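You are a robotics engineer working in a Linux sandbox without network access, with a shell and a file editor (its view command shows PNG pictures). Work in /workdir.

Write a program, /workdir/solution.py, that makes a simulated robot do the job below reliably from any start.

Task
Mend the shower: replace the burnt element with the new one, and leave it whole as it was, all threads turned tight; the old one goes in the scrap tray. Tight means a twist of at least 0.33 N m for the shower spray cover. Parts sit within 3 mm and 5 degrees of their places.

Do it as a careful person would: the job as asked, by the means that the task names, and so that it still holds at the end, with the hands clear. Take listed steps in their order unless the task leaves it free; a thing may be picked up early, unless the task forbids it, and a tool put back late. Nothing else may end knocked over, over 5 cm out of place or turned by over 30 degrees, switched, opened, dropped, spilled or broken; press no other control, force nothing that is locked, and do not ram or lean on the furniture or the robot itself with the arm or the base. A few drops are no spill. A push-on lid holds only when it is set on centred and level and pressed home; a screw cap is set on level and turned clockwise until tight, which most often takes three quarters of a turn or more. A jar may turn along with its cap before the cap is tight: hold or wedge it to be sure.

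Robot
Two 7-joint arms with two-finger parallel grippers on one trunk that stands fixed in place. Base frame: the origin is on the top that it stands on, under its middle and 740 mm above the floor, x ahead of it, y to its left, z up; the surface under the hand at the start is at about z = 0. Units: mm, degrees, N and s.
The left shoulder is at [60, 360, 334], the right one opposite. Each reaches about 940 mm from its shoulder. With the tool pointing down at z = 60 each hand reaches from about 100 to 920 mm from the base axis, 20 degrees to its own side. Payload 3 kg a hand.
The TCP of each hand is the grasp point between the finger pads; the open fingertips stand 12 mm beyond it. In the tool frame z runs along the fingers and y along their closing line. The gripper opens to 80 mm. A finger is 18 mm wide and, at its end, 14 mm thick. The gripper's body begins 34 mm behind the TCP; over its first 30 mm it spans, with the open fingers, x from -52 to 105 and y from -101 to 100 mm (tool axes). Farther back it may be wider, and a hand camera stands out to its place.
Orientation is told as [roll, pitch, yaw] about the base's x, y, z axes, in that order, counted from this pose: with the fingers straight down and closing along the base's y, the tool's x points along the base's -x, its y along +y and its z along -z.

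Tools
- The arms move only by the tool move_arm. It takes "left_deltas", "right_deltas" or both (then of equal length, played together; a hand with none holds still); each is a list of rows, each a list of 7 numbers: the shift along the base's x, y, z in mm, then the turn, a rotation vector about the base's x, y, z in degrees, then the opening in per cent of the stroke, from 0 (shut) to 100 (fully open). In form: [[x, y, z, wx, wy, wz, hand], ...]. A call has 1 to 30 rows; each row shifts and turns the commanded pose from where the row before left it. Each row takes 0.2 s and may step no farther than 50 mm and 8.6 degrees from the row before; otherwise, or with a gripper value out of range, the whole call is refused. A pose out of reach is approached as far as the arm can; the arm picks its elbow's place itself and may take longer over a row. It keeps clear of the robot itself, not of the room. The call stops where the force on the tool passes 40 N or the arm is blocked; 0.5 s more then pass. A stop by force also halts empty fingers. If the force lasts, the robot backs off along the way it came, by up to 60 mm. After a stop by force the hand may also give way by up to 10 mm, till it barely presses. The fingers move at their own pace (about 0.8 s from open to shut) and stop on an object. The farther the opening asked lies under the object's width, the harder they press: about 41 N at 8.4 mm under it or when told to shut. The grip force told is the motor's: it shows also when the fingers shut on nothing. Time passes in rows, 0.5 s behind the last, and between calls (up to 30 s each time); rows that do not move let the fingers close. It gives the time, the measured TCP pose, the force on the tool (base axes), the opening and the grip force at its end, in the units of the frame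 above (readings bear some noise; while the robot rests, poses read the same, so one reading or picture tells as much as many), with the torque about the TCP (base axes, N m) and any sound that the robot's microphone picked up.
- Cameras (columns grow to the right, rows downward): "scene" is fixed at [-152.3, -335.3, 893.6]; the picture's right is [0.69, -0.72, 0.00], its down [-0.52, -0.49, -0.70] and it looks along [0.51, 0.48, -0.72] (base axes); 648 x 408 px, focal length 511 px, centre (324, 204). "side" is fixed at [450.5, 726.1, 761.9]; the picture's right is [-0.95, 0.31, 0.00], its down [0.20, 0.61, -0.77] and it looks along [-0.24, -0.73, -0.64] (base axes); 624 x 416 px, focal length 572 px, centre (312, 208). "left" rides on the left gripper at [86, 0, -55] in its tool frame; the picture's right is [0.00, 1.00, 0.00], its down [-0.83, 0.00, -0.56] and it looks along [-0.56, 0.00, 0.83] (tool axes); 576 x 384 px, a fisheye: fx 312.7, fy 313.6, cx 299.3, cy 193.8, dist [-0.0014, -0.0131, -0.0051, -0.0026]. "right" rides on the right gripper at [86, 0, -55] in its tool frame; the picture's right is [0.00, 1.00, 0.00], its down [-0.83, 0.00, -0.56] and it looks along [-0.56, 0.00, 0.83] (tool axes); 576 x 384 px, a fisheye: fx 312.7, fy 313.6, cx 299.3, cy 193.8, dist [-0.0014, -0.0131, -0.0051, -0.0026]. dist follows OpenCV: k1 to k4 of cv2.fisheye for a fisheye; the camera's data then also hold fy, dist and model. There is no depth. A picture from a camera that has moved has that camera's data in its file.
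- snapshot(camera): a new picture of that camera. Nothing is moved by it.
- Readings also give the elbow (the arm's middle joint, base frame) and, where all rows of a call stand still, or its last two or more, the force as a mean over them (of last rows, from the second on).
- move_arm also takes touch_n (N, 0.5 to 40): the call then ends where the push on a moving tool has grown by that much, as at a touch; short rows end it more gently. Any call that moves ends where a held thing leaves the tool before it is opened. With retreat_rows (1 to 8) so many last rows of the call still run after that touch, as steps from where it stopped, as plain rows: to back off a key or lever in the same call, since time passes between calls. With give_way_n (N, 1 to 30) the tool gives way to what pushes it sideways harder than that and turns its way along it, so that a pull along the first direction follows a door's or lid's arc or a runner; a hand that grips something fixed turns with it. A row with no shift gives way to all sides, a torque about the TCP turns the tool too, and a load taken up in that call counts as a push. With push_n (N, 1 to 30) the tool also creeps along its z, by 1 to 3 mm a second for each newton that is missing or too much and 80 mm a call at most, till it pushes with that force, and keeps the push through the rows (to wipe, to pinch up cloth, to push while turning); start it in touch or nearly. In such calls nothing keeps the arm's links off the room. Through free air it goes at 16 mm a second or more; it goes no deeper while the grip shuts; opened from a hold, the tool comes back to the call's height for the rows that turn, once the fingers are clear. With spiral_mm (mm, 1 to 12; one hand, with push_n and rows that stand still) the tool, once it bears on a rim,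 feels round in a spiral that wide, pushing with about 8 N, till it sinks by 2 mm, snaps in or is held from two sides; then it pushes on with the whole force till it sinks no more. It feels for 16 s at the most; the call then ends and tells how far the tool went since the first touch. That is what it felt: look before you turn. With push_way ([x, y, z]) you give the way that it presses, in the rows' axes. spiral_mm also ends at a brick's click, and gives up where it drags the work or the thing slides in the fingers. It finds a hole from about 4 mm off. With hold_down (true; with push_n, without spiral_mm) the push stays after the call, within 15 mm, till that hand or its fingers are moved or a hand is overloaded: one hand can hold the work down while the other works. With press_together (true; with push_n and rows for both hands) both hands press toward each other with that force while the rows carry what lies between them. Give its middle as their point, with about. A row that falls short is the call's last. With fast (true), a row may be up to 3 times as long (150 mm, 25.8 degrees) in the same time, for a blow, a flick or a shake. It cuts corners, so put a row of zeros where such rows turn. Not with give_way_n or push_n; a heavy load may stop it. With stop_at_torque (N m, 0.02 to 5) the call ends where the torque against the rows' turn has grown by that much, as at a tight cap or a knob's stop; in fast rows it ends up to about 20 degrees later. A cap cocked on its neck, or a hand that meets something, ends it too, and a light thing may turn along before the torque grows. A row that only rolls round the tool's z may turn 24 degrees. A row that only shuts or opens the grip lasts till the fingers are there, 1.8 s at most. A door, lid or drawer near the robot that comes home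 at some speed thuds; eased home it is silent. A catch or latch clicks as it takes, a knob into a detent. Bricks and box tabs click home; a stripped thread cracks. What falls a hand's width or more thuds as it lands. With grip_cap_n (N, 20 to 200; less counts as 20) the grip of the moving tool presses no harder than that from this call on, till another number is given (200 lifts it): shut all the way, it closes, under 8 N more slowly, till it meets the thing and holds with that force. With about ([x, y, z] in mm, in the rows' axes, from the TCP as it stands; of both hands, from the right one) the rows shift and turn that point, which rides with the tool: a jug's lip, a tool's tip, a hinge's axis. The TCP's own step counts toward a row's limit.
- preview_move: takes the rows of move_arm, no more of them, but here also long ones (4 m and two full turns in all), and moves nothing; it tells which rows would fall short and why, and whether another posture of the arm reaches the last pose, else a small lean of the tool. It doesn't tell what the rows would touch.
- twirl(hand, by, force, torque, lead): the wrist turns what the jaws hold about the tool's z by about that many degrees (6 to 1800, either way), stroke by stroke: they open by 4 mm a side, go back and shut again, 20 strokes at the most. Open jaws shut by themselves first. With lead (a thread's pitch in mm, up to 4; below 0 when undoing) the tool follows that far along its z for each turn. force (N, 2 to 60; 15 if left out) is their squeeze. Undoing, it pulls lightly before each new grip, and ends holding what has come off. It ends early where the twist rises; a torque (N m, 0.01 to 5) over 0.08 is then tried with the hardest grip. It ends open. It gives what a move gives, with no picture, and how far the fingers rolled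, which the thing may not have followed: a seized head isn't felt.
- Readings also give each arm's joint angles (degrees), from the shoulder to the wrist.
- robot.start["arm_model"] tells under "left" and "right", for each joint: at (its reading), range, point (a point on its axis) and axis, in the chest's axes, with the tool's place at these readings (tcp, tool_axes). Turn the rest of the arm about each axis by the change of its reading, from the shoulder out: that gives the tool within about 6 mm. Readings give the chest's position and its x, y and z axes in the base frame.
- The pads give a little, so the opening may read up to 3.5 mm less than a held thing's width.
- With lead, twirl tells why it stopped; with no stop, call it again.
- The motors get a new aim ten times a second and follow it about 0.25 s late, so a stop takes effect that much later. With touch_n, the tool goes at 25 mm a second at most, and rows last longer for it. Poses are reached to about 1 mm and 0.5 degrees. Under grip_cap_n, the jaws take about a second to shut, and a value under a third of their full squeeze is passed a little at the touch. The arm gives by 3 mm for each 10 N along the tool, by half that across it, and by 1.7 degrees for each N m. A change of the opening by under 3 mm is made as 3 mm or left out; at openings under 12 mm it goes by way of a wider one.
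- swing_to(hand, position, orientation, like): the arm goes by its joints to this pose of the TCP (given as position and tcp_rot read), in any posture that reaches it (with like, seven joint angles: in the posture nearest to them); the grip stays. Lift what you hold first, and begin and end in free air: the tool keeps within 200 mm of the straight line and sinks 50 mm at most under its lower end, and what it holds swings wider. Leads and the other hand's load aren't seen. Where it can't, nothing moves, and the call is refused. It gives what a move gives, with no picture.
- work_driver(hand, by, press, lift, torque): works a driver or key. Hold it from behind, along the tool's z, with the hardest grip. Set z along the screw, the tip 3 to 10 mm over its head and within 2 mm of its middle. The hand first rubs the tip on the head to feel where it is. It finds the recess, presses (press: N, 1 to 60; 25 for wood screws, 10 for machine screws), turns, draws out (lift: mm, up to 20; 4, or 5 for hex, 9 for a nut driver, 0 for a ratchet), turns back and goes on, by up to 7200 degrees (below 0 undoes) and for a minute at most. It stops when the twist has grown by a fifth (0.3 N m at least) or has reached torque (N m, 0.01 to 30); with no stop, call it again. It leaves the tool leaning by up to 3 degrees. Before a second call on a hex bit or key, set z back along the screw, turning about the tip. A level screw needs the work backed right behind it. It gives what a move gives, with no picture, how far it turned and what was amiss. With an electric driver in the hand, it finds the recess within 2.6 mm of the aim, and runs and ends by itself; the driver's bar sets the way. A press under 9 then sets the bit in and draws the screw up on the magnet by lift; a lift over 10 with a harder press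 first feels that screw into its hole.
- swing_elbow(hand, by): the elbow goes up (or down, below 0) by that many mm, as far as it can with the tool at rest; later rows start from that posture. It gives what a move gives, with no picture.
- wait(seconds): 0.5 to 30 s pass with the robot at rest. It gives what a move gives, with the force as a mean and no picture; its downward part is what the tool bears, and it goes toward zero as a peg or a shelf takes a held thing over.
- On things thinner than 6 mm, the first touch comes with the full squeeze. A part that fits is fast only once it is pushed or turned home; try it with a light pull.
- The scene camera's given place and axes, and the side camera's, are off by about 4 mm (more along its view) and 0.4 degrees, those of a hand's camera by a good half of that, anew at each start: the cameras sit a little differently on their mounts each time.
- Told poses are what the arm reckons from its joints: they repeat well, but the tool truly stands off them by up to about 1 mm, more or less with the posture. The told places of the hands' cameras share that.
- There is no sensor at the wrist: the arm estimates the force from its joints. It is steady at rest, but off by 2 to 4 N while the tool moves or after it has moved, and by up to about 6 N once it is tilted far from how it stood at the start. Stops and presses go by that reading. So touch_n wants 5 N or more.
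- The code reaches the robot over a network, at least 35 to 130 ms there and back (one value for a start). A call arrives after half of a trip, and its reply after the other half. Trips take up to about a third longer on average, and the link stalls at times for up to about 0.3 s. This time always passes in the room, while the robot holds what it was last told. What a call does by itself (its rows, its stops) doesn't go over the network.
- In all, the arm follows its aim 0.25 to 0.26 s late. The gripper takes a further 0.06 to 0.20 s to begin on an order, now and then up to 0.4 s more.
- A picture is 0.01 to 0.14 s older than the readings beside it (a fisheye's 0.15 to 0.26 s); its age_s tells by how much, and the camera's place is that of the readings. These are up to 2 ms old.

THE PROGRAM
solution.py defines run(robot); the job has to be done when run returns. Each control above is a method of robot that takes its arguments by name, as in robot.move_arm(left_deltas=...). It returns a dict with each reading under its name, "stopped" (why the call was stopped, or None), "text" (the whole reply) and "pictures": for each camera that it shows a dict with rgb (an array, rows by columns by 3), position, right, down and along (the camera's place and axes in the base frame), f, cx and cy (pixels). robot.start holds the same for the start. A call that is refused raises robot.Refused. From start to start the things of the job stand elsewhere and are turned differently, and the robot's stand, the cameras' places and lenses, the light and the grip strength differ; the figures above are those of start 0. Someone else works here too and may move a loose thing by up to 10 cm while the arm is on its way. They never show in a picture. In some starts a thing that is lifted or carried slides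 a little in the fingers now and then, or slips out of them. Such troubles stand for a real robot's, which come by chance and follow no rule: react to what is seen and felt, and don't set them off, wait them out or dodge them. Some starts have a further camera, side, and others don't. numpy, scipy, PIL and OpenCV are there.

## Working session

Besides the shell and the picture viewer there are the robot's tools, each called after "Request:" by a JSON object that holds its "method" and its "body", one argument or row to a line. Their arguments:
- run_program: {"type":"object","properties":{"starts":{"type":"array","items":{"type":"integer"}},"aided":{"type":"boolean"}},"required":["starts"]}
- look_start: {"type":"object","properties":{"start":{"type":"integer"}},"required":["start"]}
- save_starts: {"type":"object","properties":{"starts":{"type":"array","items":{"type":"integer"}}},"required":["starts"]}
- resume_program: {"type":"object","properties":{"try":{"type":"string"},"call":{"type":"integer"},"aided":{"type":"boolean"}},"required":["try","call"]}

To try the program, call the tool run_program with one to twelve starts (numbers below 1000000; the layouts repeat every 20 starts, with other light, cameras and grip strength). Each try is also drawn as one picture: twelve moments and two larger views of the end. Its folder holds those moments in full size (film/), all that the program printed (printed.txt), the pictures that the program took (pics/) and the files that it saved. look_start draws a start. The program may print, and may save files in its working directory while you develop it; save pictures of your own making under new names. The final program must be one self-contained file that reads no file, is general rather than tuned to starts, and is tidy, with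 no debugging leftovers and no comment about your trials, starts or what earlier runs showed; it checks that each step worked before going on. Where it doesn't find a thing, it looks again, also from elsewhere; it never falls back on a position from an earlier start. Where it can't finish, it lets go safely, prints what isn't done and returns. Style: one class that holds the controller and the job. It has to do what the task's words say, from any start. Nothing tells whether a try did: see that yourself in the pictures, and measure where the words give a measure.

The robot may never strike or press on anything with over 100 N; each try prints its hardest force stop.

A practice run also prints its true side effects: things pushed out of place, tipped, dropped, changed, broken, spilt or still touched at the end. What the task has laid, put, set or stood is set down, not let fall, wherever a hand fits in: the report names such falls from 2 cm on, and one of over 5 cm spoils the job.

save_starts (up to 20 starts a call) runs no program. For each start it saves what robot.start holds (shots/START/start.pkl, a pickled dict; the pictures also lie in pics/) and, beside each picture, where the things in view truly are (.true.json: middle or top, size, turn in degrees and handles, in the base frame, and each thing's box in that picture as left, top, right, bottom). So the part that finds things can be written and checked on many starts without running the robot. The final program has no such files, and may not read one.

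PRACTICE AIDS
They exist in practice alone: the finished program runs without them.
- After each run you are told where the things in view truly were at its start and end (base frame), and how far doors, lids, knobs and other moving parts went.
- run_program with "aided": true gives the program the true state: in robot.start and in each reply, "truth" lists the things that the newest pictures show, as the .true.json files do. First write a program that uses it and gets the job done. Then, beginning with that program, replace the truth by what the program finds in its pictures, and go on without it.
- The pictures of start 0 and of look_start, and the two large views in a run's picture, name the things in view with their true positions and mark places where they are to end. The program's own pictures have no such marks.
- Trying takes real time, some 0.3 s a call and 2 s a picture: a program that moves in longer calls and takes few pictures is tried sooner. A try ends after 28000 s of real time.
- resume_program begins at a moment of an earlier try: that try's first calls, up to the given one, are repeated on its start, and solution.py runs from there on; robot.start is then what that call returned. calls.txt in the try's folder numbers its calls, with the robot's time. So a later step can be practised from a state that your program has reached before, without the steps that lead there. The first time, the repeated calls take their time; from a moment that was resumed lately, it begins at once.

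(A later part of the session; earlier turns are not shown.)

```bash
cd /workdir && cat src/a_geometry.py src/b_vision.py
```

```text
"""Mends the electric shower with two arms.

One hand, the fitter, takes off the cover, the strainer and the chamber with its seal, lays the
burnt element in the scrap tray and builds the shower up again. The other hand, the helper, picks
up the new element, passes it over head first and shows the fitter where its pins are.
Lengths are in mm, angles in degrees, forces in N.
"""
import itertools

import cv2
import numpy as np
from scipy import ndimage
from scipy.optimize import least_squares, minimize
from scipy.spatial.transform import Rotation

UP = np.array([0.0, 0.0, 1.0])
DOWN = np.diag([-1.0, 1.0, -1.0])
SIDE = {"left": 1, "right": -1}
OTHER = {"left": "right", "right": "left"}
CAMERA = np.array([86.0, 0.0, -55.0])
CAMERA_SLANT = 34
FINGERTIP = 12
STRIDE = 35
ROLL_MIDDLE, ROLL_SPAN = -45, 142
WORK_AREA = (300, 0), (340, 680)

# The parts. top: height in the whole shower; below: height of the shower once the part is off;
# depth: how far under its top it is gripped; grip and push: forces to hold it and to snap it home;
# thread: how far it is screwed down; look: the material that shows it; rings: its outline as (height, radius).
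ELEMENT = dict(top=133, below=97, height=47, depth=8, width=22)
PARTS = {
    "cover": dict(top=154, below=143, height=67, depth=8, width=57, grip=40, thread=6.3, look="pale",
                  rings=((0, 50.5), (22, 50), (38, 42), (67, 28))),
    "strainer": dict(top=143, below=140, height=11, depth=-2.5, width=49, grip=25, look="pale",
                     rings=((10, 23.5), (11, 23.5))),
    "chamber": dict(top=140, below=133, height=55, depth=8, width=43.5, grip=30, push=36, look="blue",
                    rings=((31, 22), (55, 22))),
    "burnt element": dict(ELEMENT, grip=25, look="dark"),
    "new element": dict(ELEMENT, grip=40, push=34, look="pale"),
}
ELEMENTS = "burnt element", "new element"
RIM_TOP, SOCKET_TOP, BOARD_TOP, TRAY_FLOOR, LOOSE_TOP = 97, 92, 14, 4, 80
HOLE_RINGS = np.array([6.5, 13.5, 20.5])
ELEMENT_RADIUS, ELEMENT_BODY, PIN_LENGTH, PIN_SPACING = 11.5, 41, 6, 12
PINS_OUT = (ELEMENT_BODY + PIN_LENGTH) / 2
SHALLOWEST = FINGERTIP + 3.5
PITCH, TIGHT = 2, 0.55


# Geometry

def turn(vector):
    """The matrix of a rotation vector."""
    return Rotation.from_rotvec(np.asarray(vector, float), degrees=True).as_matrix()


def heading(angle):
    return np.array([np.cos(np.radians(angle)), np.sin(np.radians(angle)), 0.0])


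def bearing(vector):
    return np.degrees(np.arctan2(vector[1], vector[0]))


def wrap(angle, period=360):
    return (angle + period / 2) % period - period / 2


def unit(vector):
    return vector / max(np.linalg.norm(vector), 1e-9)


def at(point, height):
    return np.array([point[0], point[1], height], float)


def apart(a, b):
    """Distance in plan."""
    return float(np.hypot(a[0] - b[0], a[1] - b[1]))


def attitude(yaw, lean=(0, 0, 0)):
    """Axes of a tool that points down, is turned by yaw and then leant by a rotation vector."""
    return turn(lean) @ turn(yaw * UP) @ DOWN


def yaw_and_lean(axes):
    lean = unit(np.cross(-UP, axes[:, 2])) * np.degrees(np.arccos(np.clip(-axes[2, 2], -1, 1)))
    return bearing(-(turn(-lean) @ axes)[:, 0]), lean


def circle(centre, axis, radius, count=32):
    first = unit(np.cross(axis, UP if abs(axis[2]) < 0.9 else heading(0)))
    angles = np.linspace(0, 2 * np.pi, count, endpoint=False)[:, None]
    return centre + radius * (np.cos(angles) * first + np.sin(angles) * np.cross(axis, first))


def plan_grid(centre, half, step):
    """Points in plan, indexed by x and then y."""
    lines = [c + np.arange(-h, h + step / 2, step) for c, h in zip(centre[:2], half)]
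    return np.stack(np.meshgrid(*lines, indexing="ij"), -1)


def raised(points, height):
    return np.concatenate([points[..., :2], np.full(points.shape[:-1] + (1,), float(height))], -1)


def ramp(value, low, high):
    return np.clip((value - low) / (high - low), 0, 1)


def refine(cost, start, steps, limits=None):
    """A least cost close to start, sought in steps of about these sizes."""
    options = dict(initial_simplex=np.vstack([start, start + np.diag(steps)]), xatol=0.2, fatol=2e-3, maxfev=200)
    return minimize(cost, start, method="Nelder-Mead", bounds=limits, options=options).x


# Obstacles: upright prisms with rounded corners, which may be hollow or have a front that leans back

def block(centre, yaw, half, top, rounding=0.0, slope=None, wall=np.inf):
    return dict(centre=np.array(centre[:2], float), yaw=yaw, half=np.array(half, float), top=top,
                rounding=rounding, slope=slope, wall=wall)


def column(centre, radius, top):
    return block(centre, 0, (radius, radius), top, radius)


def distance_to(solid, points):
    """Signed distance of points from a prism."""
    local = (points[..., :2] - solid["centre"]) @ turn(solid["yaw"] * UP)[:2, :2]
    beyond = np.abs(local) - solid["half"] + solid["rounding"]
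    side = np.linalg.norm(np.maximum(beyond, 0), axis=-1) + np.minimum(beyond.max(-1), 0) - solid["rounding"]
    side = np.maximum(side, -side - solid["wall"])
    over = points[..., 2] - solid["top"]
    gap = np.hypot(np.maximum(side, 0), np.maximum(over, 0)) + np.minimum(np.maximum(side, over), 0)
    if solid["slope"]:
        face = points[..., 2] - solid["slope"] * (local[..., 0] + solid["half"][0])
        gap = np.maximum(gap, face / np.hypot(1, solid["slope"]))
    return gap


def box_points(xs, ys, zs, step):
    lines = [np.linspace(a, b, int(np.ceil((b - a) / step)) + 1) for a, b in (xs, ys, zs)]
    return np.array(list(itertools.product(*lines)))


FINGER_POINTS = np.concatenate([
    box_points((-9, 9), (0, 13), (-5, 12), 9), box_points((-10, 10), (12, 26), (-30, -20), 14)])
BODY_POINTS = np.concatenate([
    box_points((-17, 17), (-100, 100), (-34, -34), 17), box_points((-21, 21), (-101, 101), (-105, -60), 42),
    box_points((-52, -52), (-16, 16), (-79, -44), 18), box_points((-25, 25), (-95, 95), (-155, -125), 50),
    *[[(x, -14, z), (x, 14, z)] for x, z in ((97, -48), (109, -68), (73, -60), (86, -81), (50, -78))],
    *[circle(z * UP, UP, 52, 10) for z in (-140, -180, -220, -265)]])


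def finger_points(width):
    """Points on both fingers, in the tool's frame."""
    finger = FINGER_POINTS + [0, width / 2, 0]
    return np.concatenate([finger, finger * [1, -1, 1]])


def footprint(part):
    """The radius that a part takes up in plan."""
    return max(28, part["rings"][0][1]) if "rings" in part else 27


def element_points(centre, axis):
    """Points on an element whose body has this middle and whose pins point along axis."""
    tips = circle(centre + (ELEMENT_BODY / 2 + PIN_LENGTH) * axis, axis, PIN_SPACING / 2)
    return np.concatenate([cylinder(centre, axis, ELEMENT_RADIUS, ELEMENT_BODY), tips])[::2]


def cylinder(centre, axis, radius, length):
    return np.concatenate([circle(centre + end * length / 2 * axis, axis, radius) for end in (-1, 1)])


# Pictures

def distortion(angle, view):
    return angle * np.polyval([*view["dist"][::-1], 1], angle ** 2)


def project(view, points):
    """Column and row of points in a fisheye picture."""
    local = (points - view["origin"]) @ view["axes"].T
    radial = np.hypot(local[..., 0], local[..., 1]) + 1e-9
    angle = np.minimum(np.arctan2(radial, local[..., 2]), 1.35)
    return view["centre"] + view["focal"] * local[..., :2] * (distortion(angle, view) / radial)[..., None]


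def rays(view, pixels):
    flat = (pixels - view["centre"]) / view["focal"]
    radial = np.linalg.norm(flat, axis=-1) + 1e-9
    angle = radial
    for _ in range(6):
        angle = angle + radial - distortion(angle, view)
    return np.concatenate([flat * (np.sin(angle) / radial)[..., None], np.cos(angle)[..., None]], -1) @ view["axes"]


def pick(image, pixels):
    return ndimage.map_coordinates(image, [pixels[..., 1], pixels[..., 0]], order=1)


def sample(view, name, points):
    return pick(view[name], project(view, points))


def tints(rgb):
    """Log brightness, and the logs of red and of blue over green."""
    logs = np.log(cv2.GaussianBlur(np.asarray(rgb, np.float32), (0, 0), 0.8) + 4)
    return logs.mean(-1), logs[..., 0] - logs[..., 1], logs[..., 2] - logs[..., 1]


def materials(rgb, table_tint):
    """How much each pixel looks like each material, judged against the table's own tint."""
    light, red, blue = tints(rgb)
    red, blue = red - table_tint[0], blue - table_tint[1]
    grey = ramp(blue + 0.25 * np.minimum(red, 0.2), 0.06, 0.17) * ramp(red, 0.62, 0.5) * ramp(blue - red, 0.36, 0.26)
    dark = ramp(np.median(light) - light, 1.05, 1.35) * ramp(red, 0.75, 0.55) * ramp(blue - red, 0.6, 0.3)
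    return dict(light=light, pale=grey * (1 - dark), dark=dark,
                table=(1 - grey) * ramp(red, 0.3, 0.2) * ramp(np.abs(blue), 0.2, 0.12),
                wood=ramp(red, 0.2, 0.3) * ramp(red, 0.72, 0.6) * ramp(blue, 0.06, 0),
                red=ramp(red, 0.55, 0.75), blue=ramp(blue - red, 0.3, 0.6),
                brass=ramp(-blue, 0.1, 0.8), warm=ramp(red - blue / 2, 0, 0.7))


def all_rays(view, step):
    rows, columns = view["light"].shape
    lines = [np.arange(step / 2 - 0.5, count, step) for count in (columns, rows)]
    return rays(view, np.stack(np.meshgrid(*lines), -1))


def full_size(view, mask):
    return cv2.resize(mask.astype(np.float32), view["light"].shape[::-1], interpolation=cv2.INTER_LINEAR)


def past_the_hand(view, position, axes, width):
    """The pixels that the camera's own hand doesn't fill."""
    way, eye = all_rays(view, 2) @ axes, (view["origin"] - position) @ axes
    hidden = way[..., 2] < -0.36 * way[..., 0]
    for x in np.linspace(-10, 10, 9):
        reach = (x - eye[0]) / np.minimum(way[..., 0], -1e-6)
        y, z = np.abs(eye[1] + reach * way[..., 1]) - width / 2, eye[2] + reach * way[..., 2]
        hidden |= (z < 14) & (y > -2) & (y < 17 + 14 * ramp(z, 0, -20))
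    return full_size(view, ~hidden)


def without(view, solids, floor=0):
    """The view with what these solids hide of the level at floor marked as unseen."""
    way = all_rays(view, 4)
    length = (view["origin"][2] - floor) / np.maximum(-way[..., 2], 1e-6)
    gone, free = np.zeros_like(length), length < 1500
    while (going := free & (gone < length)).any():
        points = view["origin"] + gone[going, None] * way[going]
        gap = np.min([distance_to(solid, points) for solid in solids], 0)
        free[going] = gap > 2
        gone[going] += np.maximum(gap, 6)
    return dict(view, seen=view["seen"] * full_size(view, free))


def in_any(views, name, points):
    return np.max([sample(view, name, points) * sample(view, "seen", points) for view in views], 0)


def in_all(views, name, points):
    """The least share of a material among the views that show each point; 0 where none does."""
    seen = np.array([sample(view, "seen", points) > 0.5 for view in views])
    return np.where(seen, [sample(view, name, points) for view in views], 1).min(0) * seen.any(0)


def filtered(image, kernel):
    return cv2.filter2D(image.astype(np.float32), -1, (kernel / kernel.sum()).astype(np.float32),
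                        borderType=cv2.BORDER_CONSTANT)


def ring_mean(image, step, inner, outer):
    radius = np.linalg.norm(plan_grid((0, 0), [step * np.ceil(outer / step)] * 2, step), axis=-1)
    return filtered(image, (radius >= inner) & (radius <= outer))


def peak(image):
    return np.unravel_index(np.argmax(image), image.shape)


def fit_box(inside, outside, grid, half, yaws, band, front_only=False):
    """Score, centre and yaw of the rectangle that has the one map just inside it and the other just outside."""
    step = grid[1, 0, 0] - grid[0, 0, 0]
    cells = plan_grid((0, 0), [step * np.ceil((np.hypot(*half) + band) / step)] * 2, step)
    best = (-1, None, None)
    for yaw in yaws:
        local = cells @ turn(yaw * UP)[:2, :2]
        edge = (np.abs(local) - half).max(-1)
        used = (np.abs(edge) < band) & ((local[..., 0] < 40 - half[0]) | (not front_only))
        score = filtered(inside, used & (edge < 0)) * filtered(outside, used & (edge >= 0))
        best = max(best, (float(score.max()), grid[peak(score)], yaw), key=lambda found: found[0])
    return best


def blobs(image, grid, count, spacing):
    """Places and strengths of the strongest peaks of a map on a regular grid."""
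    step = np.linalg.norm(grid[1, 0] - grid[0, 0])
    top = (image == ndimage.maximum_filter(image, 2 * int(spacing / step) + 1)) & (image > 0)
    top[[0, -1]] = top[:, [0, -1]] = False
    found = []
    for i, j in sorted(np.argwhere(top).tolist(), key=lambda cell: -image[tuple(cell)])[:count]:
        place = grid[i, j].copy()
        for a, b in (((i - 1, j), (i + 1, j)), ((i, j - 1), (i, j + 1))):
            bend = max(2 * image[i, j] - image[a] - image[b], 1e-9)
            place += (grid[b] - grid[i, j]) * (image[b] - image[a]) / (2 * bend)
        found.append((place, float(image[i, j])))
    return found


def dark_spots(view, centre, reach, size, count):
    """The darkest spots of about this radius on the level plane round centre."""
    step = size / 3
    grid = raised(plan_grid(centre, (reach, reach), step), centre[2])
    light = sample(view, "light", grid)
    depth = ndimage.gaussian_filter(light, 5) - ndimage.gaussian_filter(light, 2)
    return blobs(depth * (ndimage.minimum_filter(sample(view, "seen", grid), 9) > 0.9), grid, count, 2 * size)


def spray_holes(view, near, reach=15):
    """The middle of the cover's three rings of holes, in space, or None."""
    spots = np.array([place for place, _ in dark_spots(view, near, reach + 24, 1.1, 90)]).reshape(-1, 3)[:, :2]
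    if len(spots) < 20:
        return None

    def misses(fit, points):
        radius = np.linalg.norm(points - fit[..., None, :2], axis=-1) / fit[..., 2:]
        return radius - HOLE_RINGS[np.abs(radius[..., None] - HOLE_RINGS).argmin(-1)]

    tries = np.concatenate([raised(plan_grid(near, (reach, reach), 0.7), s).reshape(-1, 3) for s in (0.92, 0.96, 1, 1.04, 1.08)])
    fit = tries[np.argmax(np.exp(-2 * misses(tries, spots) ** 2).sum(-1))]
    for limit in (1.2, 0.6):
        holes = spots[np.abs(misses(fit, spots)) < limit]
        if len(holes) < 24:
            return None
        fit = least_squares(misses, fit, args=(holes,), loss="soft_l1", f_scale=0.15).x
    if np.median(np.abs(misses(fit, holes))) > 0.17:
        return None
    return view["origin"] + (at(fit, near[2]) - view["origin"]) / fit[2]


def outline_contrast(view, name, points, band):
    """Along the outline of the points' convex hull: how much more of a material lies inside than outside."""
    pixels = project(view, points)
    hull = pixels[cv2.convexHull(pixels.astype(np.float32), returnPoints=False)[:, 0]]
    edges = np.roll(hull, -1, 0) - hull
    lengths = np.linalg.norm(edges, axis=1) + 1e-9
    pieces = np.ceil(lengths / 2).astype(int)
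    edge = np.repeat(np.arange(len(hull)), pieces)
    share = (np.arange(len(edge)) - (np.cumsum(pieces) - pieces)[edge] + 0.5) / pieces[edge]
    line = hull[edge] + share[:, None] * edges[edge]
    scale = view["focal"][0] / np.linalg.norm(points.mean(0) - view["origin"])
    outward = (edges[:, ::-1] * [1, -1] / lengths[:, None])[edge] * max(band * scale, 1.5)
    probes = line + np.array([-1, -0.4, 0.4, 1])[:, None, None] * outward
    weights = (lengths / pieces)[edge] * pick(view["seen"], probes).min(0) / lengths.sum()
    return weights @ (np.array([0.5, 0.5, -0.5, -0.5]) @ pick(view[name], probes)), weights.sum()


def fit_outline(views, name, shape, start, steps, cost=lambda fit: 0, bands=(4, 1.5)):
    """Fit the convex bodies shape(fit) to a material's outline; gives the fit and its contrast."""
    def contrast(fit, band):
        found = np.array([outline_contrast(view, name, body, band) for body in shape(fit) for view in views])
        return found[:, 0].mean() / max(found[:, 1].mean(), 0.4)

    fit = np.array(start, float)
    for band in bands:
        fit = refine(lambda tried: cost(tried) - contrast(tried, band), fit, np.array(steps) * band / 4)
    return fit, contrast(fit, bands[-1])


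def corrected(view, error):
    """The view with its camera shifted and turned, in its own axes, by the error of its mount."""
    return dict(view, origin=view["origin"] + error[:3] @ view["axes"], axes=turn(error[3:]) @ view["axes"])


def fit_mount(sightings, height):
    """The mount's error and the place of a mark at a known height, from (view, place seen) pairs."""
    def misses(fit):
        mark, out = at(fit[6:], height), [fit[:3] / 3, fit[3:6] / 0.25]
        for view, seen in sightings:
            true, told = corrected(view, fit[:6]), view["axes"] @ (seen - view["origin"])
            miss = true["axes"] @ (mark - true["origin"]) - told
            along = (miss @ unit(told)) * unit(told)
            out.append((miss - along) / 0.2 + along / (0.4 * (np.linalg.norm(told) / 140) ** 2))
        return np.concatenate(out)

    fit = least_squares(misses, np.r_[np.zeros(6), sightings[0][1][:2]], loss="soft_l1", f_scale=2)
    return fit.x[:6], fit.x[6:], float(np.abs(fit.fun[6:]).max())


def find_pair(view, values, centre, axes, reach):
    """Two spots of high value a pin spacing apart, on the plane of axes' x and y through centre.

    Gives their middle and the direction of their line in that plane, or None.
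    """
    step, half = 0.4, reach + PIN_SPACING
    plane = plan_grid((0, 0), (half, half), step)
    image = pick(values, project(view, centre + plane @ axes[:, :2].T))
    image = ndimage.gaussian_filter(image, 1 / step) - ndimage.gaussian_filter(image, 4 / step)
    middles = plan_grid((0, 0), (reach, reach), 0.6).reshape(-1, 1, 2)
    arms = np.array([PIN_SPACING / 2 * heading(angle)[:2] for angle in range(0, 180, 6)])
    pairs = np.array([middles + arms, middles - arms]).reshape(2, -1, 2)
    strengths = pick(image, (pairs[..., ::-1] + half) / step).min(0)
    if strengths.max() < 0.15:
        return None
    spots, weights = pairs[:, strengths.argmax()], np.maximum(image - 0.3 * strengths.max(), 0)
    for _ in range(3):
        near = weights * (np.linalg.norm(plane - spots[:, None, None], axis=-1) < 5.5)
        spots = np.tensordot(near, plane, 2) / near.sum((1, 2))[:, None]
    return (spots.mean(0), bearing(spots[0] - spots[1])) if abs(apart(*spots) - PIN_SPACING) < 2 else None
```

```bash
cd /workdir && cat src/c_finders.py src/d_control.py
```

```text
# Finding the things of the job

def find_shower(views):
    """The shower's axis in plan: a pale dome with the cradle's wood all round its foot."""
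    grid = plan_grid(*WORK_AREA, 4)
    dome = ring_mean(in_all(views, "pale", raised(grid, 148)), 4, 0, 26)
    foot = ring_mean(in_any(views, "wood", raised(grid, 14)), 4, 54, 62)
    score = dome * foot
    return grid[peak(score)] if score.max() > 0.25 else None


def find_cradle(views, axis):
    """The cradle's plate and cheeks, and the shower's pipe."""
    grid = plan_grid(axis, (130, 130), 2)
    table = in_any(views, "table", raised(grid, 6))
    _, _, yaw = fit_box(1 - table, table, grid, (64, 86), np.arange(-90, 90, 1.5), 8)
    pipe = np.array([axis + out * heading(yaw)[:2] for out in (75, 85, 95)])
    if in_all(views, "pale", raised(pipe, 55)).mean() < in_all(views, "pale", raised(2 * axis - pipe, 55)).mean():
        yaw += 180
    return dict(plate=block(axis, yaw, (64, 86), BOARD_TOP), cheeks=block(axis, yaw, (42, 72), 67),
                pipe=block(axis + 70 * heading(yaw)[:2], yaw, (36, 11), 68))


def find_board(views, name, half, height, known=()):
    """Centre and yaw of a rectangle of one material that stands on the table, or None."""
    grid = raised(plan_grid(*WORK_AREA, 4), height)
    stuff = in_all(views, name, grid)
    for solid in known:
        stuff[distance_to(solid, raised(grid, 1)) < 12] = 0
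    size = np.hypot(*half)
    score = ring_mean(stuff, 4, 0, min(half)) * ramp(ring_mean(in_any(views, "table", grid), 4, size, size + 30), 0, 0.3)
    if score.max() < 0.5:
        return None
    grid = plan_grid(grid[peak(score)], (size + 44, size + 44), 2)
    stuff = in_all(views, name, raised(grid, height))
    score, centre, yaw = fit_box(stuff, 1 - stuff, grid, half, np.arange(-90, 90, 3), 7)
    return (centre, yaw) if score > 0.4 else None


def find_leaflet(views):
    """The leaflet's stand, from the straight edge that it makes with the table."""
    grid = plan_grid((400, 0), (450, 750), 6)
    table = in_any(views, "table", raised(grid, 0))
    paper = np.minimum(1 - table, in_any(views, "pale", raised(grid, 0)))
    score, centre, yaw = fit_box(paper, table, grid, (97, 210), np.arange(-60, 60, 2), 18, front_only=True)
    return block(centre, yaw, (100, 230), 270, slope=2.0) if score > 0.2 else None


def loose_things(views, name, radius, height, count=3):
    """Places where a thing of about this radius and material may lie, the likeliest first."""
    grid = raised(plan_grid(*WORK_AREA, 3), height)
    stuff = in_all(views, name, grid)
    ground = np.max([in_any(views, kind, grid) for kind in ("table", "wood", "red")], 0)
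    around = ring_mean(ground, 3, 1.3 * radius + 12, 1.3 * radius + 30)
    score = ring_mean(stuff, 3, 0, radius) * around ** 2
    return [place for place, strength in blobs(score, grid, count, 2 * radius) if strength > 0.1]


def find_standing(view, part, near):
    """Where in plan a round part stands on the table close to near, or None."""
    rings = np.concatenate([circle(height * UP, UP, radius) for height, radius in part["rings"]])
    tries = plan_grid(near, (12, 12), 6).reshape(-1, 2)
    start = max(tries, key=lambda place: outline_contrast(view, part["look"], rings + at(place, 0), 6)[0])
    fit, contrast = fit_outline([view], part["look"], lambda place: [rings + at(place, 0)], start, (3, 3))
    return fit if contrast > 0.28 else None


def slanted(yaw, slant):
    return heading(yaw) * np.cos(np.radians(slant)) + UP * np.sin(np.radians(slant))


def find_lying(views, name, near, reach=20):
    """An element that lies or leans close to near, or None.

    Gives the middle of its body, the way its pins point and how plainly they show.
    """
    grid = plan_grid(near, (reach + 32, reach + 32), 1.5)
    stuff = in_all(views[:1], name, raised(grid, near[2]))
    score, centre, yaw = fit_box(stuff, 1 - stuff, grid, (ELEMENT_BODY / 2, 10), np.arange(0, 180, 7.5), 6)
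    if score < 0.35:
        return None

    def ceramic_ends(fit):
        axis = slanted(*fit[3:])
        return [cylinder(fit[:3] + out * axis, axis, ELEMENT_RADIUS, length) for out, length in ((-15.25, 10.5), (17.75, 5.5))]

    def unlikely(fit):
        lowest = fit[2] - ELEMENT_BODY / 2 * abs(np.sin(np.radians(fit[4]))) - ELEMENT_RADIUS * np.cos(np.radians(fit[4]))
        return 0.0015 * abs(fit[4]) + 0.03 * abs(lowest - near[2] + ELEMENT_RADIUS)

    def pins(fit):
        """How much more brass there is just beyond the base than farther out."""
        axis = slanted(*fit[3:])
        close, far = (np.concatenate([circle(fit[:3] + out * axis, axis, 6, 24) for out in outs]) for outs in ((23, 25), (31, 33)))
        return np.mean([np.sort(sample(view, "brass", close))[-6:].mean() - sample(view, "brass", far).mean() for view in views])

    fits = [fit_outline(views, name, ceramic_ends, [*centre, near[2] + abs(slant) / 3, yaw + way, slant], (3, 3, 2, 8, 8), unlikely, (3, 1.5))
            for way in (0, 180) for slant in (0, -20, 20, -38, 38)]
    fit, contrast = max(fits, key=lambda found: found[1] - unlikely(found[0]) + 0.3 * pins(found[0]))
    return (fit[:3], slanted(*fit[3:]), pins(fit)) if contrast > 0.22 else None


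def find_pins(view, centre, axes):
    """An element's pins, as find_pair gives them; glare may take the yellow out of them."""
    return find_pair(view, view["brass"], centre, axes, 10) or find_pair(view, view["warm"], centre, axes, 10)


class ShowerRepair:
    """The controller of both arms, what is known of the table, and the job."""

    def __init__(self, robot):
        self.robot = robot
        self.reading = robot.start
        chest = np.array(robot.start["chest position"], float)
        self.shoulder = {hand: chest + robot.start["arm_model"][hand]["point"][1] for hand in SIDE}
        self.aim = {hand: self.pose(hand) for hand in SIDE}
        self.opening = dict.fromkeys(SIDE, 80)
        self.load = dict.fromkeys(SIDE)
        self.tint = {}
        self.mount = {hand: np.zeros(6) for hand in SIDE}
        self.solids = {hand: column(self.shoulder[hand] - [15, 0, 0], 100, 400) for hand in SIDE}
        self.solids["trunk"] = column(chest, 50, 900)
        self.overview = []
        self.fitter = self.helper = None
        self.axis = self.top = None
        self.datum = 0
        self.places, self.turned = {}, {}
        self.retries = 0

    # Readings

    def pose(self, hand):
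        rotation = Rotation.from_euler("xyz", self.reading[f"{hand}_tcp_rot"], degrees=True)
        return np.array(self.reading[f"{hand}_position"], float), rotation.as_matrix() @ DOWN

    def yaw(self, hand):
        return yaw_and_lean(self.pose(hand)[1])[0]

    def force(self, hand):
        return np.array(self.reading.get(f"{hand}_mean force", self.reading[f"{hand}_wrist_force"]), float)

    def width(self, hand):
        return self.reading[f"{hand}_gripper_width"]

    def last_joint(self, hand):
        return self.reading[f"{hand}_joint angles"][6]

    def look(self, hand):
        self.move(hand)
        picture = self.robot.snapshot(camera=hand)["pictures"][hand]
        if hand not in self.tint:
            self.tint[hand] = [np.median(tint[60:300, 40:-40]) for tint in tints(picture["rgb"])[1:]]
        view = dict(origin=np.array(picture["position"], float), dist=picture["dist"], hand=hand,
                    axes=np.array([picture[way] for way in ("right", "down", "along")], float),
                    focal=np.array([picture["f"], picture["fy"]]),
                    centre=np.array([picture["cx"], picture["cy"]]) - 0.5,
                    **materials(picture["rgb"], self.tint[hand]))
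        view = corrected(view, self.mount[hand])
        view["seen"] = past_the_hand(view, *self.pose(hand), self.width(hand))
        return view

    def unhidden(self, views, but=None):
        """The views less what the tall or pale things of the scene may fill."""
        left_out = (but, "plate", "rest", "studs", "tray", *ELEMENTS)
        return [without(view, [solid for name, solid in self.solids.items() if name not in left_out]) for view in views]

    # What an arm can reach, and what it would touch

    def wrist(self, hand, position, axes):
        """The wrist's distance and bearing from the shoulder, and the last joint's angle with the elbow up."""
        flange = position - 207 * axes[:, 2] - self.shoulder[hand]
        outward = heading(bearing(flange))
        reach = np.linalg.norm(flange - 88 * unit(outward - (outward @ axes[:, 2]) * axes[:, 2]))
        roll = SIDE[hand] * (yaw_and_lean(axes)[0] - bearing(flange))
        return reach, bearing(flange), ROLL_MIDDLE + wrap(roll - ROLL_MIDDLE)

    def easy_yaw(self, hand, position):
        """The yaw that leaves the last joint in the middle of its range."""
        return bearing(at(position, 0) - self.shoulder[hand]) + SIDE[hand] * ROLL_MIDDLE

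    def strain(self, hand, position, axes):
        """Under 1 where the arm takes a pose with its elbow up; the less, the easier."""
        reach, _, roll = self.wrist(hand, position, axes)
        return max((300 - reach) / 65, (reach - 600) / 90, (abs(roll - ROLL_MIDDLE) - 90) / 60, 0)

    def gaps(self, points, poses, but=()):
        """For each pose, the least distance of these tool points from the things of the scene."""
        positions, axes = (np.array(part) for part in zip(*poses))
        placed = positions[:, None] + points @ axes.transpose(0, 2, 1)
        gaps = [distance_to(solid, placed).min(1) for name, solid in self.solids.items() if name not in but]
        return np.min([np.full(len(poses), np.inf), *gaps], 0)

    def carried(self, hand, width=None):
        """Points on the fingers and on their load, in the tool's frame."""
        fingers = finger_points(self.width(hand) if width is None else width)
        return np.concatenate([fingers, self.load[hand]["points"]]) if self.load[hand] else fingers

    def clearance(self, hand, poses, width=None, but=()):
        """For each pose, the room round the hand and its load, and the room under its body."""
        floor = [position[2] + (BODY_POINTS @ axes[2]).min() for position, axes in poses]
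        return np.minimum(self.gaps(np.concatenate([self.carried(hand, width), BODY_POINTS]), poses, but), floor)

    def waypoints(self, hand, start, goal, step=45):
        """Poses from start to goal on an arc round the shoulder, turning the way that the last joint allows."""
        (yaw, lean), (goal_yaw, goal_lean) = yaw_and_lean(start[1]), yaw_and_lean(goal[1])
        spin, shoulder = wrap(goal_yaw - yaw), self.shoulder[hand]
        if abs(spin) > 5:
            (_, way, roll), (_, goal_way, goal_roll) = self.wrist(hand, *start), self.wrist(hand, *goal)
            roll += 360 * round((self.last_joint(hand) - roll) / 360)
            spin += 360 * round((SIDE[hand] * (goal_roll - roll) + wrap(goal_way - way) - spin) / 360)
        first, last = (np.array([apart(p, shoulder), bearing(p - shoulder), p[2]]) for p in (start[0], goal[0]))
        length = np.linalg.norm((last - first) * [1, np.radians(max(first[0], last[0])), 1])
        count = max(1, int(np.ceil(max(length / step, (abs(spin) + np.linalg.norm(goal_lean - lean)) / 8))))
        poses = []
        for share in np.linspace(0, 1, count + 1):
            radius, angle, height = first + share * (last - first)
            poses.append((at(shoulder + radius * heading(angle), height),
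                          attitude(yaw + share * spin, lean + share * (goal_lean - lean))))
        return poses

    def rows(self, hand, poses):
        opening = float(self.opening[hand]) / 0.8
        return [[*(p1 - p0).tolist(), *Rotation.from_matrix(r1 @ r0.T).as_rotvec(degrees=True).tolist(), opening]
                for (p0, r0), (p1, r1) in zip(poses, poses[1:])]

    def route(self, hand, goal):
        """The poses between a straight rise and a straight fall to goal: over all loose things, but no higher."""
        start = self.pose(hand)
        positions, axes = zip(*self.waypoints(hand, start, goal, STRIDE))
        lowest = LOOSE_TOP + self.carried(hand)[:, 2].max() if apart(start[0], goal[0]) > 30 else 0
        heights = np.maximum(np.array(positions)[:, 2], lowest)
        for _ in range(22):
            poses = [(at(position, height), turned) for position, height, turned in zip(positions, heights, axes)]
            tight = self.clearance(hand, poses, but=(*SIDE, "trunk")) < 14
            if not tight.any():
                break
            heights += 15 * tight
        needed = np.where(heights > np.array(positions)[:, 2], heights, 0)
        heights = np.maximum(heights, ndimage.maximum_filter1d(needed, 3))
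        heights = np.minimum(np.maximum.accumulate(heights), np.maximum.accumulate(heights[::-1])[::-1])
        index = np.arange(len(heights))
        heights = (heights - STRIDE * np.abs(index[:, None] - index)).max(1)
        return [(at(position, height), turned) for position, height, turned in zip(positions, heights, axes)]

    def in_reach(self, hand, goal, *further):
        across = self.route(hand, goal)
        across = [across[i] for i in np.linspace(0, len(across) - 1, min(len(across), 22)).round().astype(int)]
        rows = self.rows(hand, [self.pose(hand), *across, goal, *further])
        try:
            return "every row is in reach" in self.robot.preview_move(**{f"{hand}_deltas": rows})["text"]
        except self.robot.Refused:
            return False

    # Moving

    def play(self, hand, poses, **options):
        """Take the aim through these poses; tells whether the move ran to its end."""
        for first in range(0, len(poses) - 1, 30):
            stretch = poses[first:first + 31]
            self.reading = self.robot.move_arm(**{f"{hand}_deltas": self.rows(hand, stretch)}, **options)
            ended = not self.reading["stopped"] and "out of reach" not in self.reading["text"]
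            self.aim[hand] = stretch[-1] if ended else self.pose(hand)
            self.check_loads()
            if not ended:
                return False
        return True

    def move(self, hand, position=None, axes=None, opening=None, step=45, rest=0, **options):
        start = self.aim[hand]
        goal = start[0] if position is None else position, start[1] if axes is None else axes
        self.opening[hand] = self.opening[hand] if opening is None else opening
        return self.play(hand, self.waypoints(hand, start, goal, step) + [goal] * rest, **options)

    def shift(self, hand, by, **options):
        return self.move(hand, self.aim[hand][0] + by, **options)

    def back_off(self, hand, by, **options):
        return self.shift(hand, -by * self.aim[hand][1][:, 2], **options)

    def roll(self, hand, by, rise=0, **options):
        """Turn the tool about the vertical; gives how far it turned."""
        (position, axes), before = self.aim[hand], self.last_joint(hand)
        shares = np.linspace(0, 1, int(abs(by) / 22) + 2)
        poses = [(position + share * rise * UP, turn(share * by * UP) @ axes) for share in shares]
        return by if self.play(hand, poses, **options) else SIDE[hand] * (self.last_joint(hand) - before)

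    def settle(self, hand, tip=(0, 0, 0)):
        """In free air, take out what a point of the tool stands off its aim."""
        goal = self.aim[hand]
        for _ in range(3):
            position, axes = self.pose(hand)
            miss = goal[0] - position + (goal[1] - axes) @ tip
            if np.linalg.norm(miss * [1, 1, 0.5]) < 0.5:
                break
            self.shift(hand, 0.7 * miss)
        self.aim[hand] = goal

    def travel(self, hand, goal):
        start, across = self.pose(hand), self.route(hand, goal)
        self.aim[hand] = start
        for leg in (self.waypoints(hand, start, across[0]), across, self.waypoints(hand, across[-1], goal)):
            idle = np.allclose(leg[0][0], leg[-1][0], atol=0.3) and np.allclose(leg[0][1], leg[-1][1], atol=0.004)
            if not idle and not self.play(hand, leg):
                raise RuntimeError(f"the {hand} hand was stopped on its way")
        self.aim[hand] = goal

    def go_to_first(self, hand, goals, needed=True):
        """Travel to the first of these poses that is in reach; gives that pose."""
        for goal in goals[:30]:
            if self.in_reach(hand, goal):
                self.travel(hand, goal)
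                return goal
        if needed:
            raise RuntimeError(f"the {hand} hand can't get where it is needed")
        return None

    def stand_by(self, hand):
        """Wait high up on the hand's own side; a hand that is hemmed in by the other arm edges away first."""
        place, position = self.shoulder[hand] + [370, SIDE[hand] * 230, 60], self.pose(hand)[0]
        poses = [(place + rise * UP, attitude(SIDE[hand] * yaw)) for yaw in (-10, 50, -70) for rise in (0, -120)]
        if apart(place, position) > 20 and not self.go_to_first(hand, poses, needed=False):
            self.shift(hand, 40 * heading(bearing(position - self.shoulder[OTHER[hand]])), touch_n=9)
            self.go_to_first(hand, poses)

    def views_of(self, hand, target, distance, slant=0, yaws=None):
        """A view of target from about that far and that many degrees off the vertical, facing one of these ways.

        It comes in a list, which is empty if the hand can't get there. The other hand makes way.
        """
        self.stand_by(OTHER[hand])
        yaws = [self.yaw(hand)] if yaws is None else yaws
        poses, costs = [], []
        for farther, turned, off in itertools.product((1, 1.15, 1.35, 1.6, 2), range(-180, 180, 20), (12, 22, 0)):
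            yaw, pitch = yaws[0] + turned, CAMERA_SLANT - slant - off
            axes = attitude(yaw, pitch * heading(yaw + 90))
            position = target + farther * distance * slanted(yaw + 180, 90 - slant) - axes @ CAMERA
            strain = self.strain(hand, position, axes)
            if strain < 1:
                poses.append((position, axes))
                costs.append(2 * farther + np.abs(wrap(yaw - np.array(yaws))).min() / 60 + abs(off - 12) / 25 + strain)
        clear = self.clearance(hand, poses) > 18 if poses else []
        there = self.go_to_first(hand, [poses[i] for i in np.argsort(costs) if clear[i]], needed=False)
        return [self.look(hand)] if there else []

    # Gripping and pressing

    def grip(self, hand, width, strength):
        """Shut the jaws; tells whether they hold something of this width."""
        self.move(hand, opening=0, rest=2, grip_cap_n=strength)
        return abs(self.width(hand) - width) < 3.5

    def note_load(self, hand, name, centre, axis):
        """Note how a part lies in the tool's frame, and the yaw at which it would be turned as at the start."""
        part = PARTS[name]
        points = cylinder(centre, axis, footprint(part), part["height"]) if "rings" in part else element_points(centre, axis)
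        self.solids.pop(name, None)
        self.load[hand] = dict(name=name, centre=centre, axis=axis, points=points, width=self.width(hand),
                               yaw=self.yaw(hand) - self.turned.get(name, 0))

    def let_go(self, hand, opening):
        if load := self.load[hand]:
            self.turned[load["name"]] = self.yaw(hand) - load["yaw"]
        self.load[hand] = None
        self.move(hand, opening=min(opening, 80), rest=1)

    def check_loads(self):
        for hand, load in self.load.items():
            if load and abs(self.width(hand) - load["width"]) > 4:
                self.load[hand] = None
                self.places[load["name"]] = self.pose(hand)[0][:2]
                if apart(self.pose(hand)[0], self.axis) < 100:
                    self.note_shower(180, sure=False)
                raise RuntimeError(f"the {load['name']} slipped out of the {hand} hand")

    def approach(self, hand, position, step=4):
        """Go on slowly, ready to stop at a touch; tells whether the way was free."""
        return any(self.move(hand, position, step=step, touch_n=9) for _ in range(2))

    def press(self, hand, lowest, limit):
        """Go down in small steps, yielding sideways, to this push or to a snap; gives the push and if it snapped."""
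        self.move(hand, rest=2)
        idle, push = self.force(hand), np.zeros(3)
        while push[2] < limit and self.pose(hand)[0][2] > lowest and self.aim[hand][0][2] > lowest - 15:
            ended = self.shift(hand, at(0.15 * push[:2] * (push[2] > 3), -1.5), rest=2)
            push = self.force(hand) - idle
            snapped = "snap" in str(self.reading.get("heard"))
            if snapped or not ended:
                return limit, snapped
        return push[2], False

    def relax(self, hand):
        """Take the push off by aiming at where the hand is."""
        self.move(hand, self.pose(hand)[0])

    def touch_down(self, hand, *heights):
        """Lower the tool to a light touch that is expected at one of these heights; gives its height, or None."""
        for height in heights:
            if self.aim[hand][0][2] > height + 4:
                self.approach(hand, at(self.aim[hand][0], height + 3), step=3)
            if self.press(hand, height - 6, 4.5)[0] >= 4.5:
                touched = self.pose(hand)[0][2]
                self.relax(hand)
                return touched
        return None

    def set_down(self, hand, poses, opening):
        """At the first of these poses that is in reach, lower the load till it touches, and let go."""
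        load = self.load[hand]
        above, axes = self.go_to_first(hand, [(position + 25 * UP, axes) for position, axes in poses])
        height = above[2] - 25
        touched = self.touch_down(hand, height, height - 8)
        place = self.pose(hand)[0] + axes @ load["centre"]
        if touched is None or touched > height + 15:
            self.solids[f"obstacle {len(self.solids)}"] = column(place, 30, 30)
            raise RuntimeError(f"the {load['name']} did not meet the place meant for it")
        self.let_go(hand, opening)
        self.note_place(load["name"], place)
        self.back_off(hand, 30, step=10)
```

```bash
cd /workdir && sed -n 1,340p src/e_job.py
```

```text
    # Getting to know the table

    def survey(self):
        """Look down with both hands till the shower is found; the arm farther from it becomes the fitter."""
        for x, y, z in ((220, 175, 440), (330, 260, 500), (200, 300, 480)):
            for hand in sorted(SIDE, key=lambda hand: SIDE[hand] * self.pose(hand)[0][1]):
                axes = attitude(0, (0, 28, 0))
                self.opening[hand] = 0
                self.travel(hand, (np.array([x, SIDE[hand] * y, z]) - axes @ CAMERA, axes))
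            self.overview += [self.look(hand) for hand in SIDE]
            self.axis = find_shower(self.overview)
            if self.axis is not None:
                break
        else:
            raise RuntimeError("the shower was not found")
        self.helper, self.fitter = sorted(SIDE, key=lambda h: apart(self.axis, self.shoulder[h]) - 20 * SIDE[h])
        self.note_shower(PARTS["cover"]["top"], sure=False)

    def note_shower(self, top, sure=True):
        """Note how high the shower stands; a height that isn't sure is felt before it is relied on."""
        self.top = top if sure else None
        shoulder = top - 17 if top > PARTS["cover"]["top"] - 5 else RIM_TOP
        self.solids.update(body=column(self.axis, 51, shoulder), stack=column(self.axis, 30, top))

    def note_surroundings(self):
        if leaflet := find_leaflet(self.overview):
            self.solids["leaflet"] = leaflet
        self.solids.update(find_cradle(self.overview, self.axis))
        views = self.unhidden(self.overview)
        self.note_tray(views)
        if rest := find_board(views, "wood", (25, 50), BOARD_TOP, [self.solids["plate"]]):
            self.solids.update(rest=block(*rest, (25, 50), BOARD_TOP), studs=block(*rest, (9, 42), BOARD_TOP + 7))
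        for place in loose_things(views, "pale", 13, 14, count=1):
            self.note_place("new element", place)

    def note_tray(self, views):
        if tray := find_board(views, "red", (50, 60), 28):
            self.places["tray"], self.solids["tray"] = tray[0], block(*tray, (50, 60), 30, rounding=10, wall=4)
        return tray is not None

    def note_place(self, name, place):
        part = PARTS[name]
        self.places[name] = place[:2]
        self.solids[name] = column(place, footprint(part), part["height"] if "rings" in part else 30)

    def calibrate(self, hand):
        """See the cover's holes from several sides: gives the camera's true mount and the shower's axis."""
        top = at(self.axis, PARTS["cover"]["top"])
        sightings = [(view, spray_holes(view, top)) for view in self.overview if view["hand"] == hand]
        close = 0
        for turned in (-110, 0, 110, 55, -55, -140, 140):
            yaw = self.easy_yaw(hand, top) + SIDE[hand] * turned
            for view in self.views_of(hand, top, 135, slant=30, yaws=[yaw]):
                sightings.append((view, spray_holes(view, top)))
                close += sightings[-1][1] is not None
            if close >= 3:
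                error, axis, worst = fit_mount([pair for pair in sightings if pair[1] is not None], top[2])
                if worst < 6:
                    break
        else:
            raise RuntimeError("the cover's holes could not be measured")
        self.mount[hand], self.axis = self.mount[hand] + error, axis
        self.overview = [corrected(view, error) if view["hand"] == hand else view for view in self.overview]
        self.note_shower(top[2], sure=False)

    def prepare(self):
        self.survey()
        self.note_surroundings()
        for hand in (self.helper, self.fitter):
            self.calibrate(hand)
        self.note_surroundings()
        excess = self.shower_top() - PARTS["cover"]["top"]
        if abs(excess) > 3:
            raise RuntimeError("the cover was not felt where it was seen")
        self.datum += excess
        self.note_shower(PARTS["cover"]["top"])

    # Finding loose things again, for they may have been moved

    def search_views(self, hand, name):
        """Views from over where a thing was last known to be, then from over the rest of the table."""
        near = [(at(self.places[name], 0), distance) for distance in (240, 330)] if name in self.places else []
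        wide = [(at(self.axis + offset, 0), 400) for offset in ((-40, -170), (-40, 170), (130, -300), (130, 300))]
        for target, distance in near + wide:
            yield from self.unhidden(self.views_of(hand, target, distance), name)

    def guesses(self, hand, name, radius, height):
        if name in self.places:
            yield self.places[name]
        for view in self.search_views(hand, name):
            yield from loose_things([view], PARTS[name]["look"], radius, height)

    def locate_part(self, name):
        """Where a round part stands on the table."""
        hand, part = self.fitter, PARTS[name]
        for guess in self.guesses(hand, name, part["rings"][-2][1], 0.7 * part["height"]):
            for view in self.unhidden(self.views_of(hand, at(guess, part["height"]), 150, slant=20), name):
                place = find_standing(view, part, guess)
                if place is not None:
                    self.note_place(name, place)
                    return place
        raise RuntimeError(f"the {name} was not found standing")

    def lying_at(self, place):
        """The middle of an element that lies at this place in plan, on whatever is there."""
        floors = [floor for name, floor in (("plate", BOARD_TOP), ("rest", BOARD_TOP), ("tray", TRAY_FLOOR))
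                  if name in self.solids and distance_to(dict(self.solids[name], wall=np.inf), at(place, 0)) < -8]
        return at(place, max(floors, default=0) + ELEMENT_RADIUS)

    def locate_element(self, hand, name):
        """The middle of an element's body and the way its pins point, seen from above and from the side."""
        look = PARTS[name]["look"]
        for guess in self.guesses(hand, name, 13, 14):
            views = self.unhidden(self.views_of(hand, self.lying_at(guess), 200))
            if found := views and find_lying(views, look, self.lying_at(guess), reach=100):
                sides = [bearing(found[1]) + 90, bearing(found[1]) - 90]
                views += self.unhidden(self.views_of(hand, found[0], 170, slant=25, yaws=sides))
                if (found := find_lying(views, look, self.lying_at(found[0]))) and found[2] > 0.3:
                    self.note_place(name, found[0])
                    return found[:2]
        raise RuntimeError(f"the {name} was not found")

    def locate_tray(self, hand):
        """Find the scrap tray; gives the view that shows it."""
        for view in self.search_views(hand, "tray"):
            if self.note_tray([view]):
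                return view
        raise RuntimeError("the scrap tray was not found")

    def free_places(self, near, *hands):
        """Bare places on the table within easy reach of these hands; roomy ones close to near come first."""
        grid = plan_grid(*WORK_AREA, 10)
        bare = ring_mean(in_any(self.overview, "table", raised(grid, 0)), 10, 0, 80)[::2, ::2] > 0.93
        places = raised(grid[::2, ::2][bare], 1)
        for hand in hands:
            radius = np.linalg.norm(places[:, :2] - self.shoulder[hand][:2], axis=1)
            places = places[(radius > 370) & (radius < 680) & (places[:, 0] > 150) & (abs(places[:, 1]) < 560)]
        wanted = {"new element": 185, "left": 230, "right": 230}
        crowding = [wanted.get(name, 135) - distance_to(solid, places) for name, solid in self.solids.items()]
        distance = np.linalg.norm(places[:, :2] - near[:2], axis=1)
        return places[np.argsort(distance + 4 * np.maximum(np.max(crowding, 0), 0))]

    # Working on the shower

    def grip_height(self, name, on_table=False):
        part = PARTS[name]
        return (part["height"] if on_table else part["top"] + self.datum) - part["depth"]

    def hold_from_above(self, name):
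        """Shut the fitter's jaws on the top of a part."""
        hand, part = self.fitter, PARTS[name]
        if not self.grip(hand, part["width"], part["grip"] + 3 * self.retries):
            raise RuntimeError(f"the {name} was not gripped")
        length = part["height"] if "rings" in part else ELEMENT_BODY
        self.note_load(hand, name, (length / 2 - part["depth"]) * UP, UP)

    def over_shower(self, height, yaw=None, tip=UP):
        """Bring the fitter's tool onto the shower's axis, leant so that this point of it is on the axis too."""
        hand = self.fitter
        middle = self.easy_yaw(hand, self.axis)
        yaw = middle if yaw is None else middle + np.clip(wrap(yaw - middle), -ROLL_SPAN, ROLL_SPAN)
        self.travel(hand, (at(self.axis, height), attitude(yaw) @ turn(np.degrees(np.cross(unit(tip), UP)))))

    def feel_top(self, push=0):
        """Feel with the shut fingertips how high the shower stands, and press on it with this force."""
        hand, tool_over_top = self.fitter, FINGERTIP + self.datum
        expected = self.solids["stack"]["top"] + tool_over_top
        self.over_shower(expected + 16, self.yaw(hand))
        self.move(hand, opening=0, grip_cap_n=20)
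        touched = self.touch_down(hand, expected, SOCKET_TOP + tool_over_top)
        if touched is None:
            raise RuntimeError("the shower was not felt")
        if push:
            self.press(hand, touched - 5, push)
            touched = self.pose(hand)[0][2]
        self.move(hand, at(self.axis, touched + 16))
        self.note_shower(touched - tool_over_top)

    def shower_top(self):
        if self.top is None:
            self.feel_top()
        return self.top

    def excess(self, name):
        """How far a part in the shower stands over its right height; None if it isn't in the shower."""
        part = PARTS[name]
        return self.shower_top() - part["top"] if self.shower_top() > (part["top"] + part["below"]) / 2 else None

    def reach_round(self, name, yaw=None):
        """Bring the open jaws down round the part on top of the shower."""
        hand, height = self.fitter, self.grip_height(name) + self.excess(name)
        self.opening[hand] = min(80, PARTS[name]["width"] + 26)
        self.over_shower(height + 26, yaw)
        self.note_shower(self.top, sure=False)
        if not self.approach(hand, at(self.axis, height)):
            raise RuntimeError(f"something is in the way of the {name}")
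        self.settle(hand)

    def lift_off(self, name):
        """Grip the part that the jaws are round and draw it straight up, clear of what stays in the shower."""
        hand, part = self.fitter, PARTS[name]
        self.hold_from_above(name)
        clear = at(self.axis, part["below"] + self.grip_height(name, on_table=True) + 16)
        if not any(self.move(hand, clear, step=6) for _ in range(3)):
            self.let_go(hand, 80)
            raise RuntimeError(f"the {name} does not come off")
        self.note_shower(part["below"])

    def lower_in(self, name, tip, offset=(0, 0)):
        """Lower the held part till it touches; gives how far it then stands over its seat."""
        hand, seat = self.fitter, self.grip_height(name) + PARTS[name].get("thread", 0)
        if self.approach(hand, at(self.axis + offset, seat + 11), step=5):
            self.settle(hand, tip)
        touched = self.touch_down(hand, seat + 1)
        if touched is None:
            raise RuntimeError(f"the {name} met nothing in the shower")
        return touched - seat

    def press_home(self, name):
        """Push the held part into its snap fit; tells whether it was heard to snap."""
        _, snapped = self.press(self.fitter, self.grip_height(name) - 6, PARTS[name]["push"])
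        self.relax(self.fitter)
        return snapped

    def leave_in_shower(self, name, excess):
        part = PARTS[name]
        self.note_shower(part["top"] + part.get("thread", 0) + excess, sure=False)
        self.let_go(self.fitter, part["width"] + 26)

    def sits(self, name, snapped=False):
        """Whether a part is in its place. If its snap wasn't heard, it is pressed with the fingertips first."""
        part, excess = PARTS[name], self.excess(name)
        if excess is not None and excess < 3.5 and "push" in part and not snapped:
            self.feel_top(part["push"])
            excess = self.excess(name)
        return excess is not None and excess < part.get("thread", 0) + 2

    # The round parts

    def park(self, name):
        """Stand the held part on a free place of the table."""
        hand, height = self.fitter, self.grip_height(name, on_table=True)
        places = self.free_places(self.shoulder[hand] + [430, SIDE[hand] * 120, 0], hand)
        poses = [(at(place, height), attitude(self.easy_yaw(hand, place))) for place in places]
        self.set_down(hand, list(itertools.compress(poses, self.clearance(hand, poses, 80) > 15)), 80)

    def take_off(self, name):
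        if self.excess(name) is not None:
            if "thread" in PARTS[name]:
                self.unscrew_cover()
            else:
                self.reach_round(name)
            self.lift_off(name)
            self.park(name)
        self.locate_part(name)

    def part_grips(self, name, place):
        """Two grips of a standing part, crosswise if there is room; the second suits its way back to the shower."""
        hand, options = self.fitter, []
        best = self.easy_yaw(hand, self.axis) + self.turned.get(name, 0)
        for turned, across in itertools.product(range(-180, 180, 15), (90, -90, 55, -55, 0)):
            poses = [(place, attitude(best + turned + across)), (place, attitude(best + turned))]
            strain = max(self.strain(hand, *pose) for pose in poses)
            if strain < 1.5:
                room = self.clearance(hand, poses, 80, but=[name]).min()
                options.append((abs(turned) / 40 + (90 - abs(across)) / 8 + 2 * max(0, 10 - room) + strain, poses))
        for _, (first, second) in sorted(options, key=lambda option: option[0])[:12]:
            if self.in_reach(hand, (place + 28 * UP, first[1]), first):
                return first, second
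        raise RuntimeError(f"the {name} is out of reach")

    def pick_part(self, name):
        """Take a part from the table; a first grip at right angles centres it between the fingers."""
        hand, part = self.fitter, PARTS[name]
        self.opening[hand] = 80
        place = at(self.locate_part(name), self.grip_height(name, on_table=True))
        first, second = self.part_grips(name, place)
        self.travel(hand, (place + 28 * UP, first[1]))
        self.solids.pop(name)
        if not self.approach(hand, place):
            raise RuntimeError(f"something is in the way of the {name}")
        for pose in (first, second):
            self.travel(hand, pose)
            self.settle(hand)
            seen = find_standing(self.look(hand), part, place)
            if seen is None or apart(seen, place) > 6:
                raise RuntimeError(f"the {name} is no longer where it was seen")
            if pose is first:
                self.grip(hand, part["width"], 20)
                self.let_go(hand, 80)
        self.hold_from_above(name)

    def put_back(self, name):
        hand, part, snapped = self.fitter, PARTS[name], False
        length = self.grip_height(name, on_table=True)
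        for _ in range(5):
            if self.sits(name, snapped):
                return
            if self.excess(name) is None:
                self.pick_part(name)
                self.over_shower(part["below"] + length + 10, self.load[hand]["yaw"])
            else:
                off_middle = wrap(self.yaw(hand) - self.easy_yaw(hand, self.axis))
                self.reach_round(name, self.yaw(hand) - np.copysign(90, off_middle))
                self.hold_from_above(name)
            excess = self.lower_in(name, length * UP)
            snapped = "push" in part and excess < 4 and self.press_home(name)
            self.leave_in_shower(name, 0 if snapped else excess)
        raise RuntimeError(f"the {name} does not go into its place")

    # The cover's thread

    def roll_room(self, way):
        """How far the fitter's wrist can turn anticlockwise (1) or clockwise (-1)."""
        return SIDE[self.fitter] * (ROLL_MIDDLE - self.last_joint(self.fitter)) + way * ROLL_SPAN

    def wind_back(self, way, rise):
        """Open the jaws and set them for a stroke round the cover, which stands this far up its thread."""
        hand = self.fitter
        position = at(self.axis, self.grip_height("cover") + np.clip(rise, 0, PARTS["cover"]["thread"]))
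        self.let_go(hand, 76)
        self.aim[hand] = self.pose(hand)
        self.move(hand, position, attitude(self.yaw(hand)), grip_cap_n=200)
        self.roll(hand, self.roll_room(-way))
        self.settle(hand)

    def stroke(self, way, rise, strength, most=np.inf):
        """Turn the cover up (1) or down (-1) its thread, by this many mm at the most; gives its new rise."""
        hand = self.fitter
        self.wind_back(way, rise)
        if not self.grip(hand, PARTS["cover"]["width"], strength):
            raise RuntimeError("the cover was not gripped")
        by = way * min(abs(self.roll_room(way)), 360 * most / PITCH)
        guard = dict(stop_at_torque=0.9) if way < 0 else {}
        return rise + PITCH * self.roll(hand, by, PITCH * by / 360, **guard) / 360

    def unscrew_cover(self):
        """Turn the cover till it follows a light pull."""
        hand, part, rise = self.fitter, PARTS["cover"], self.excess("cover")
```

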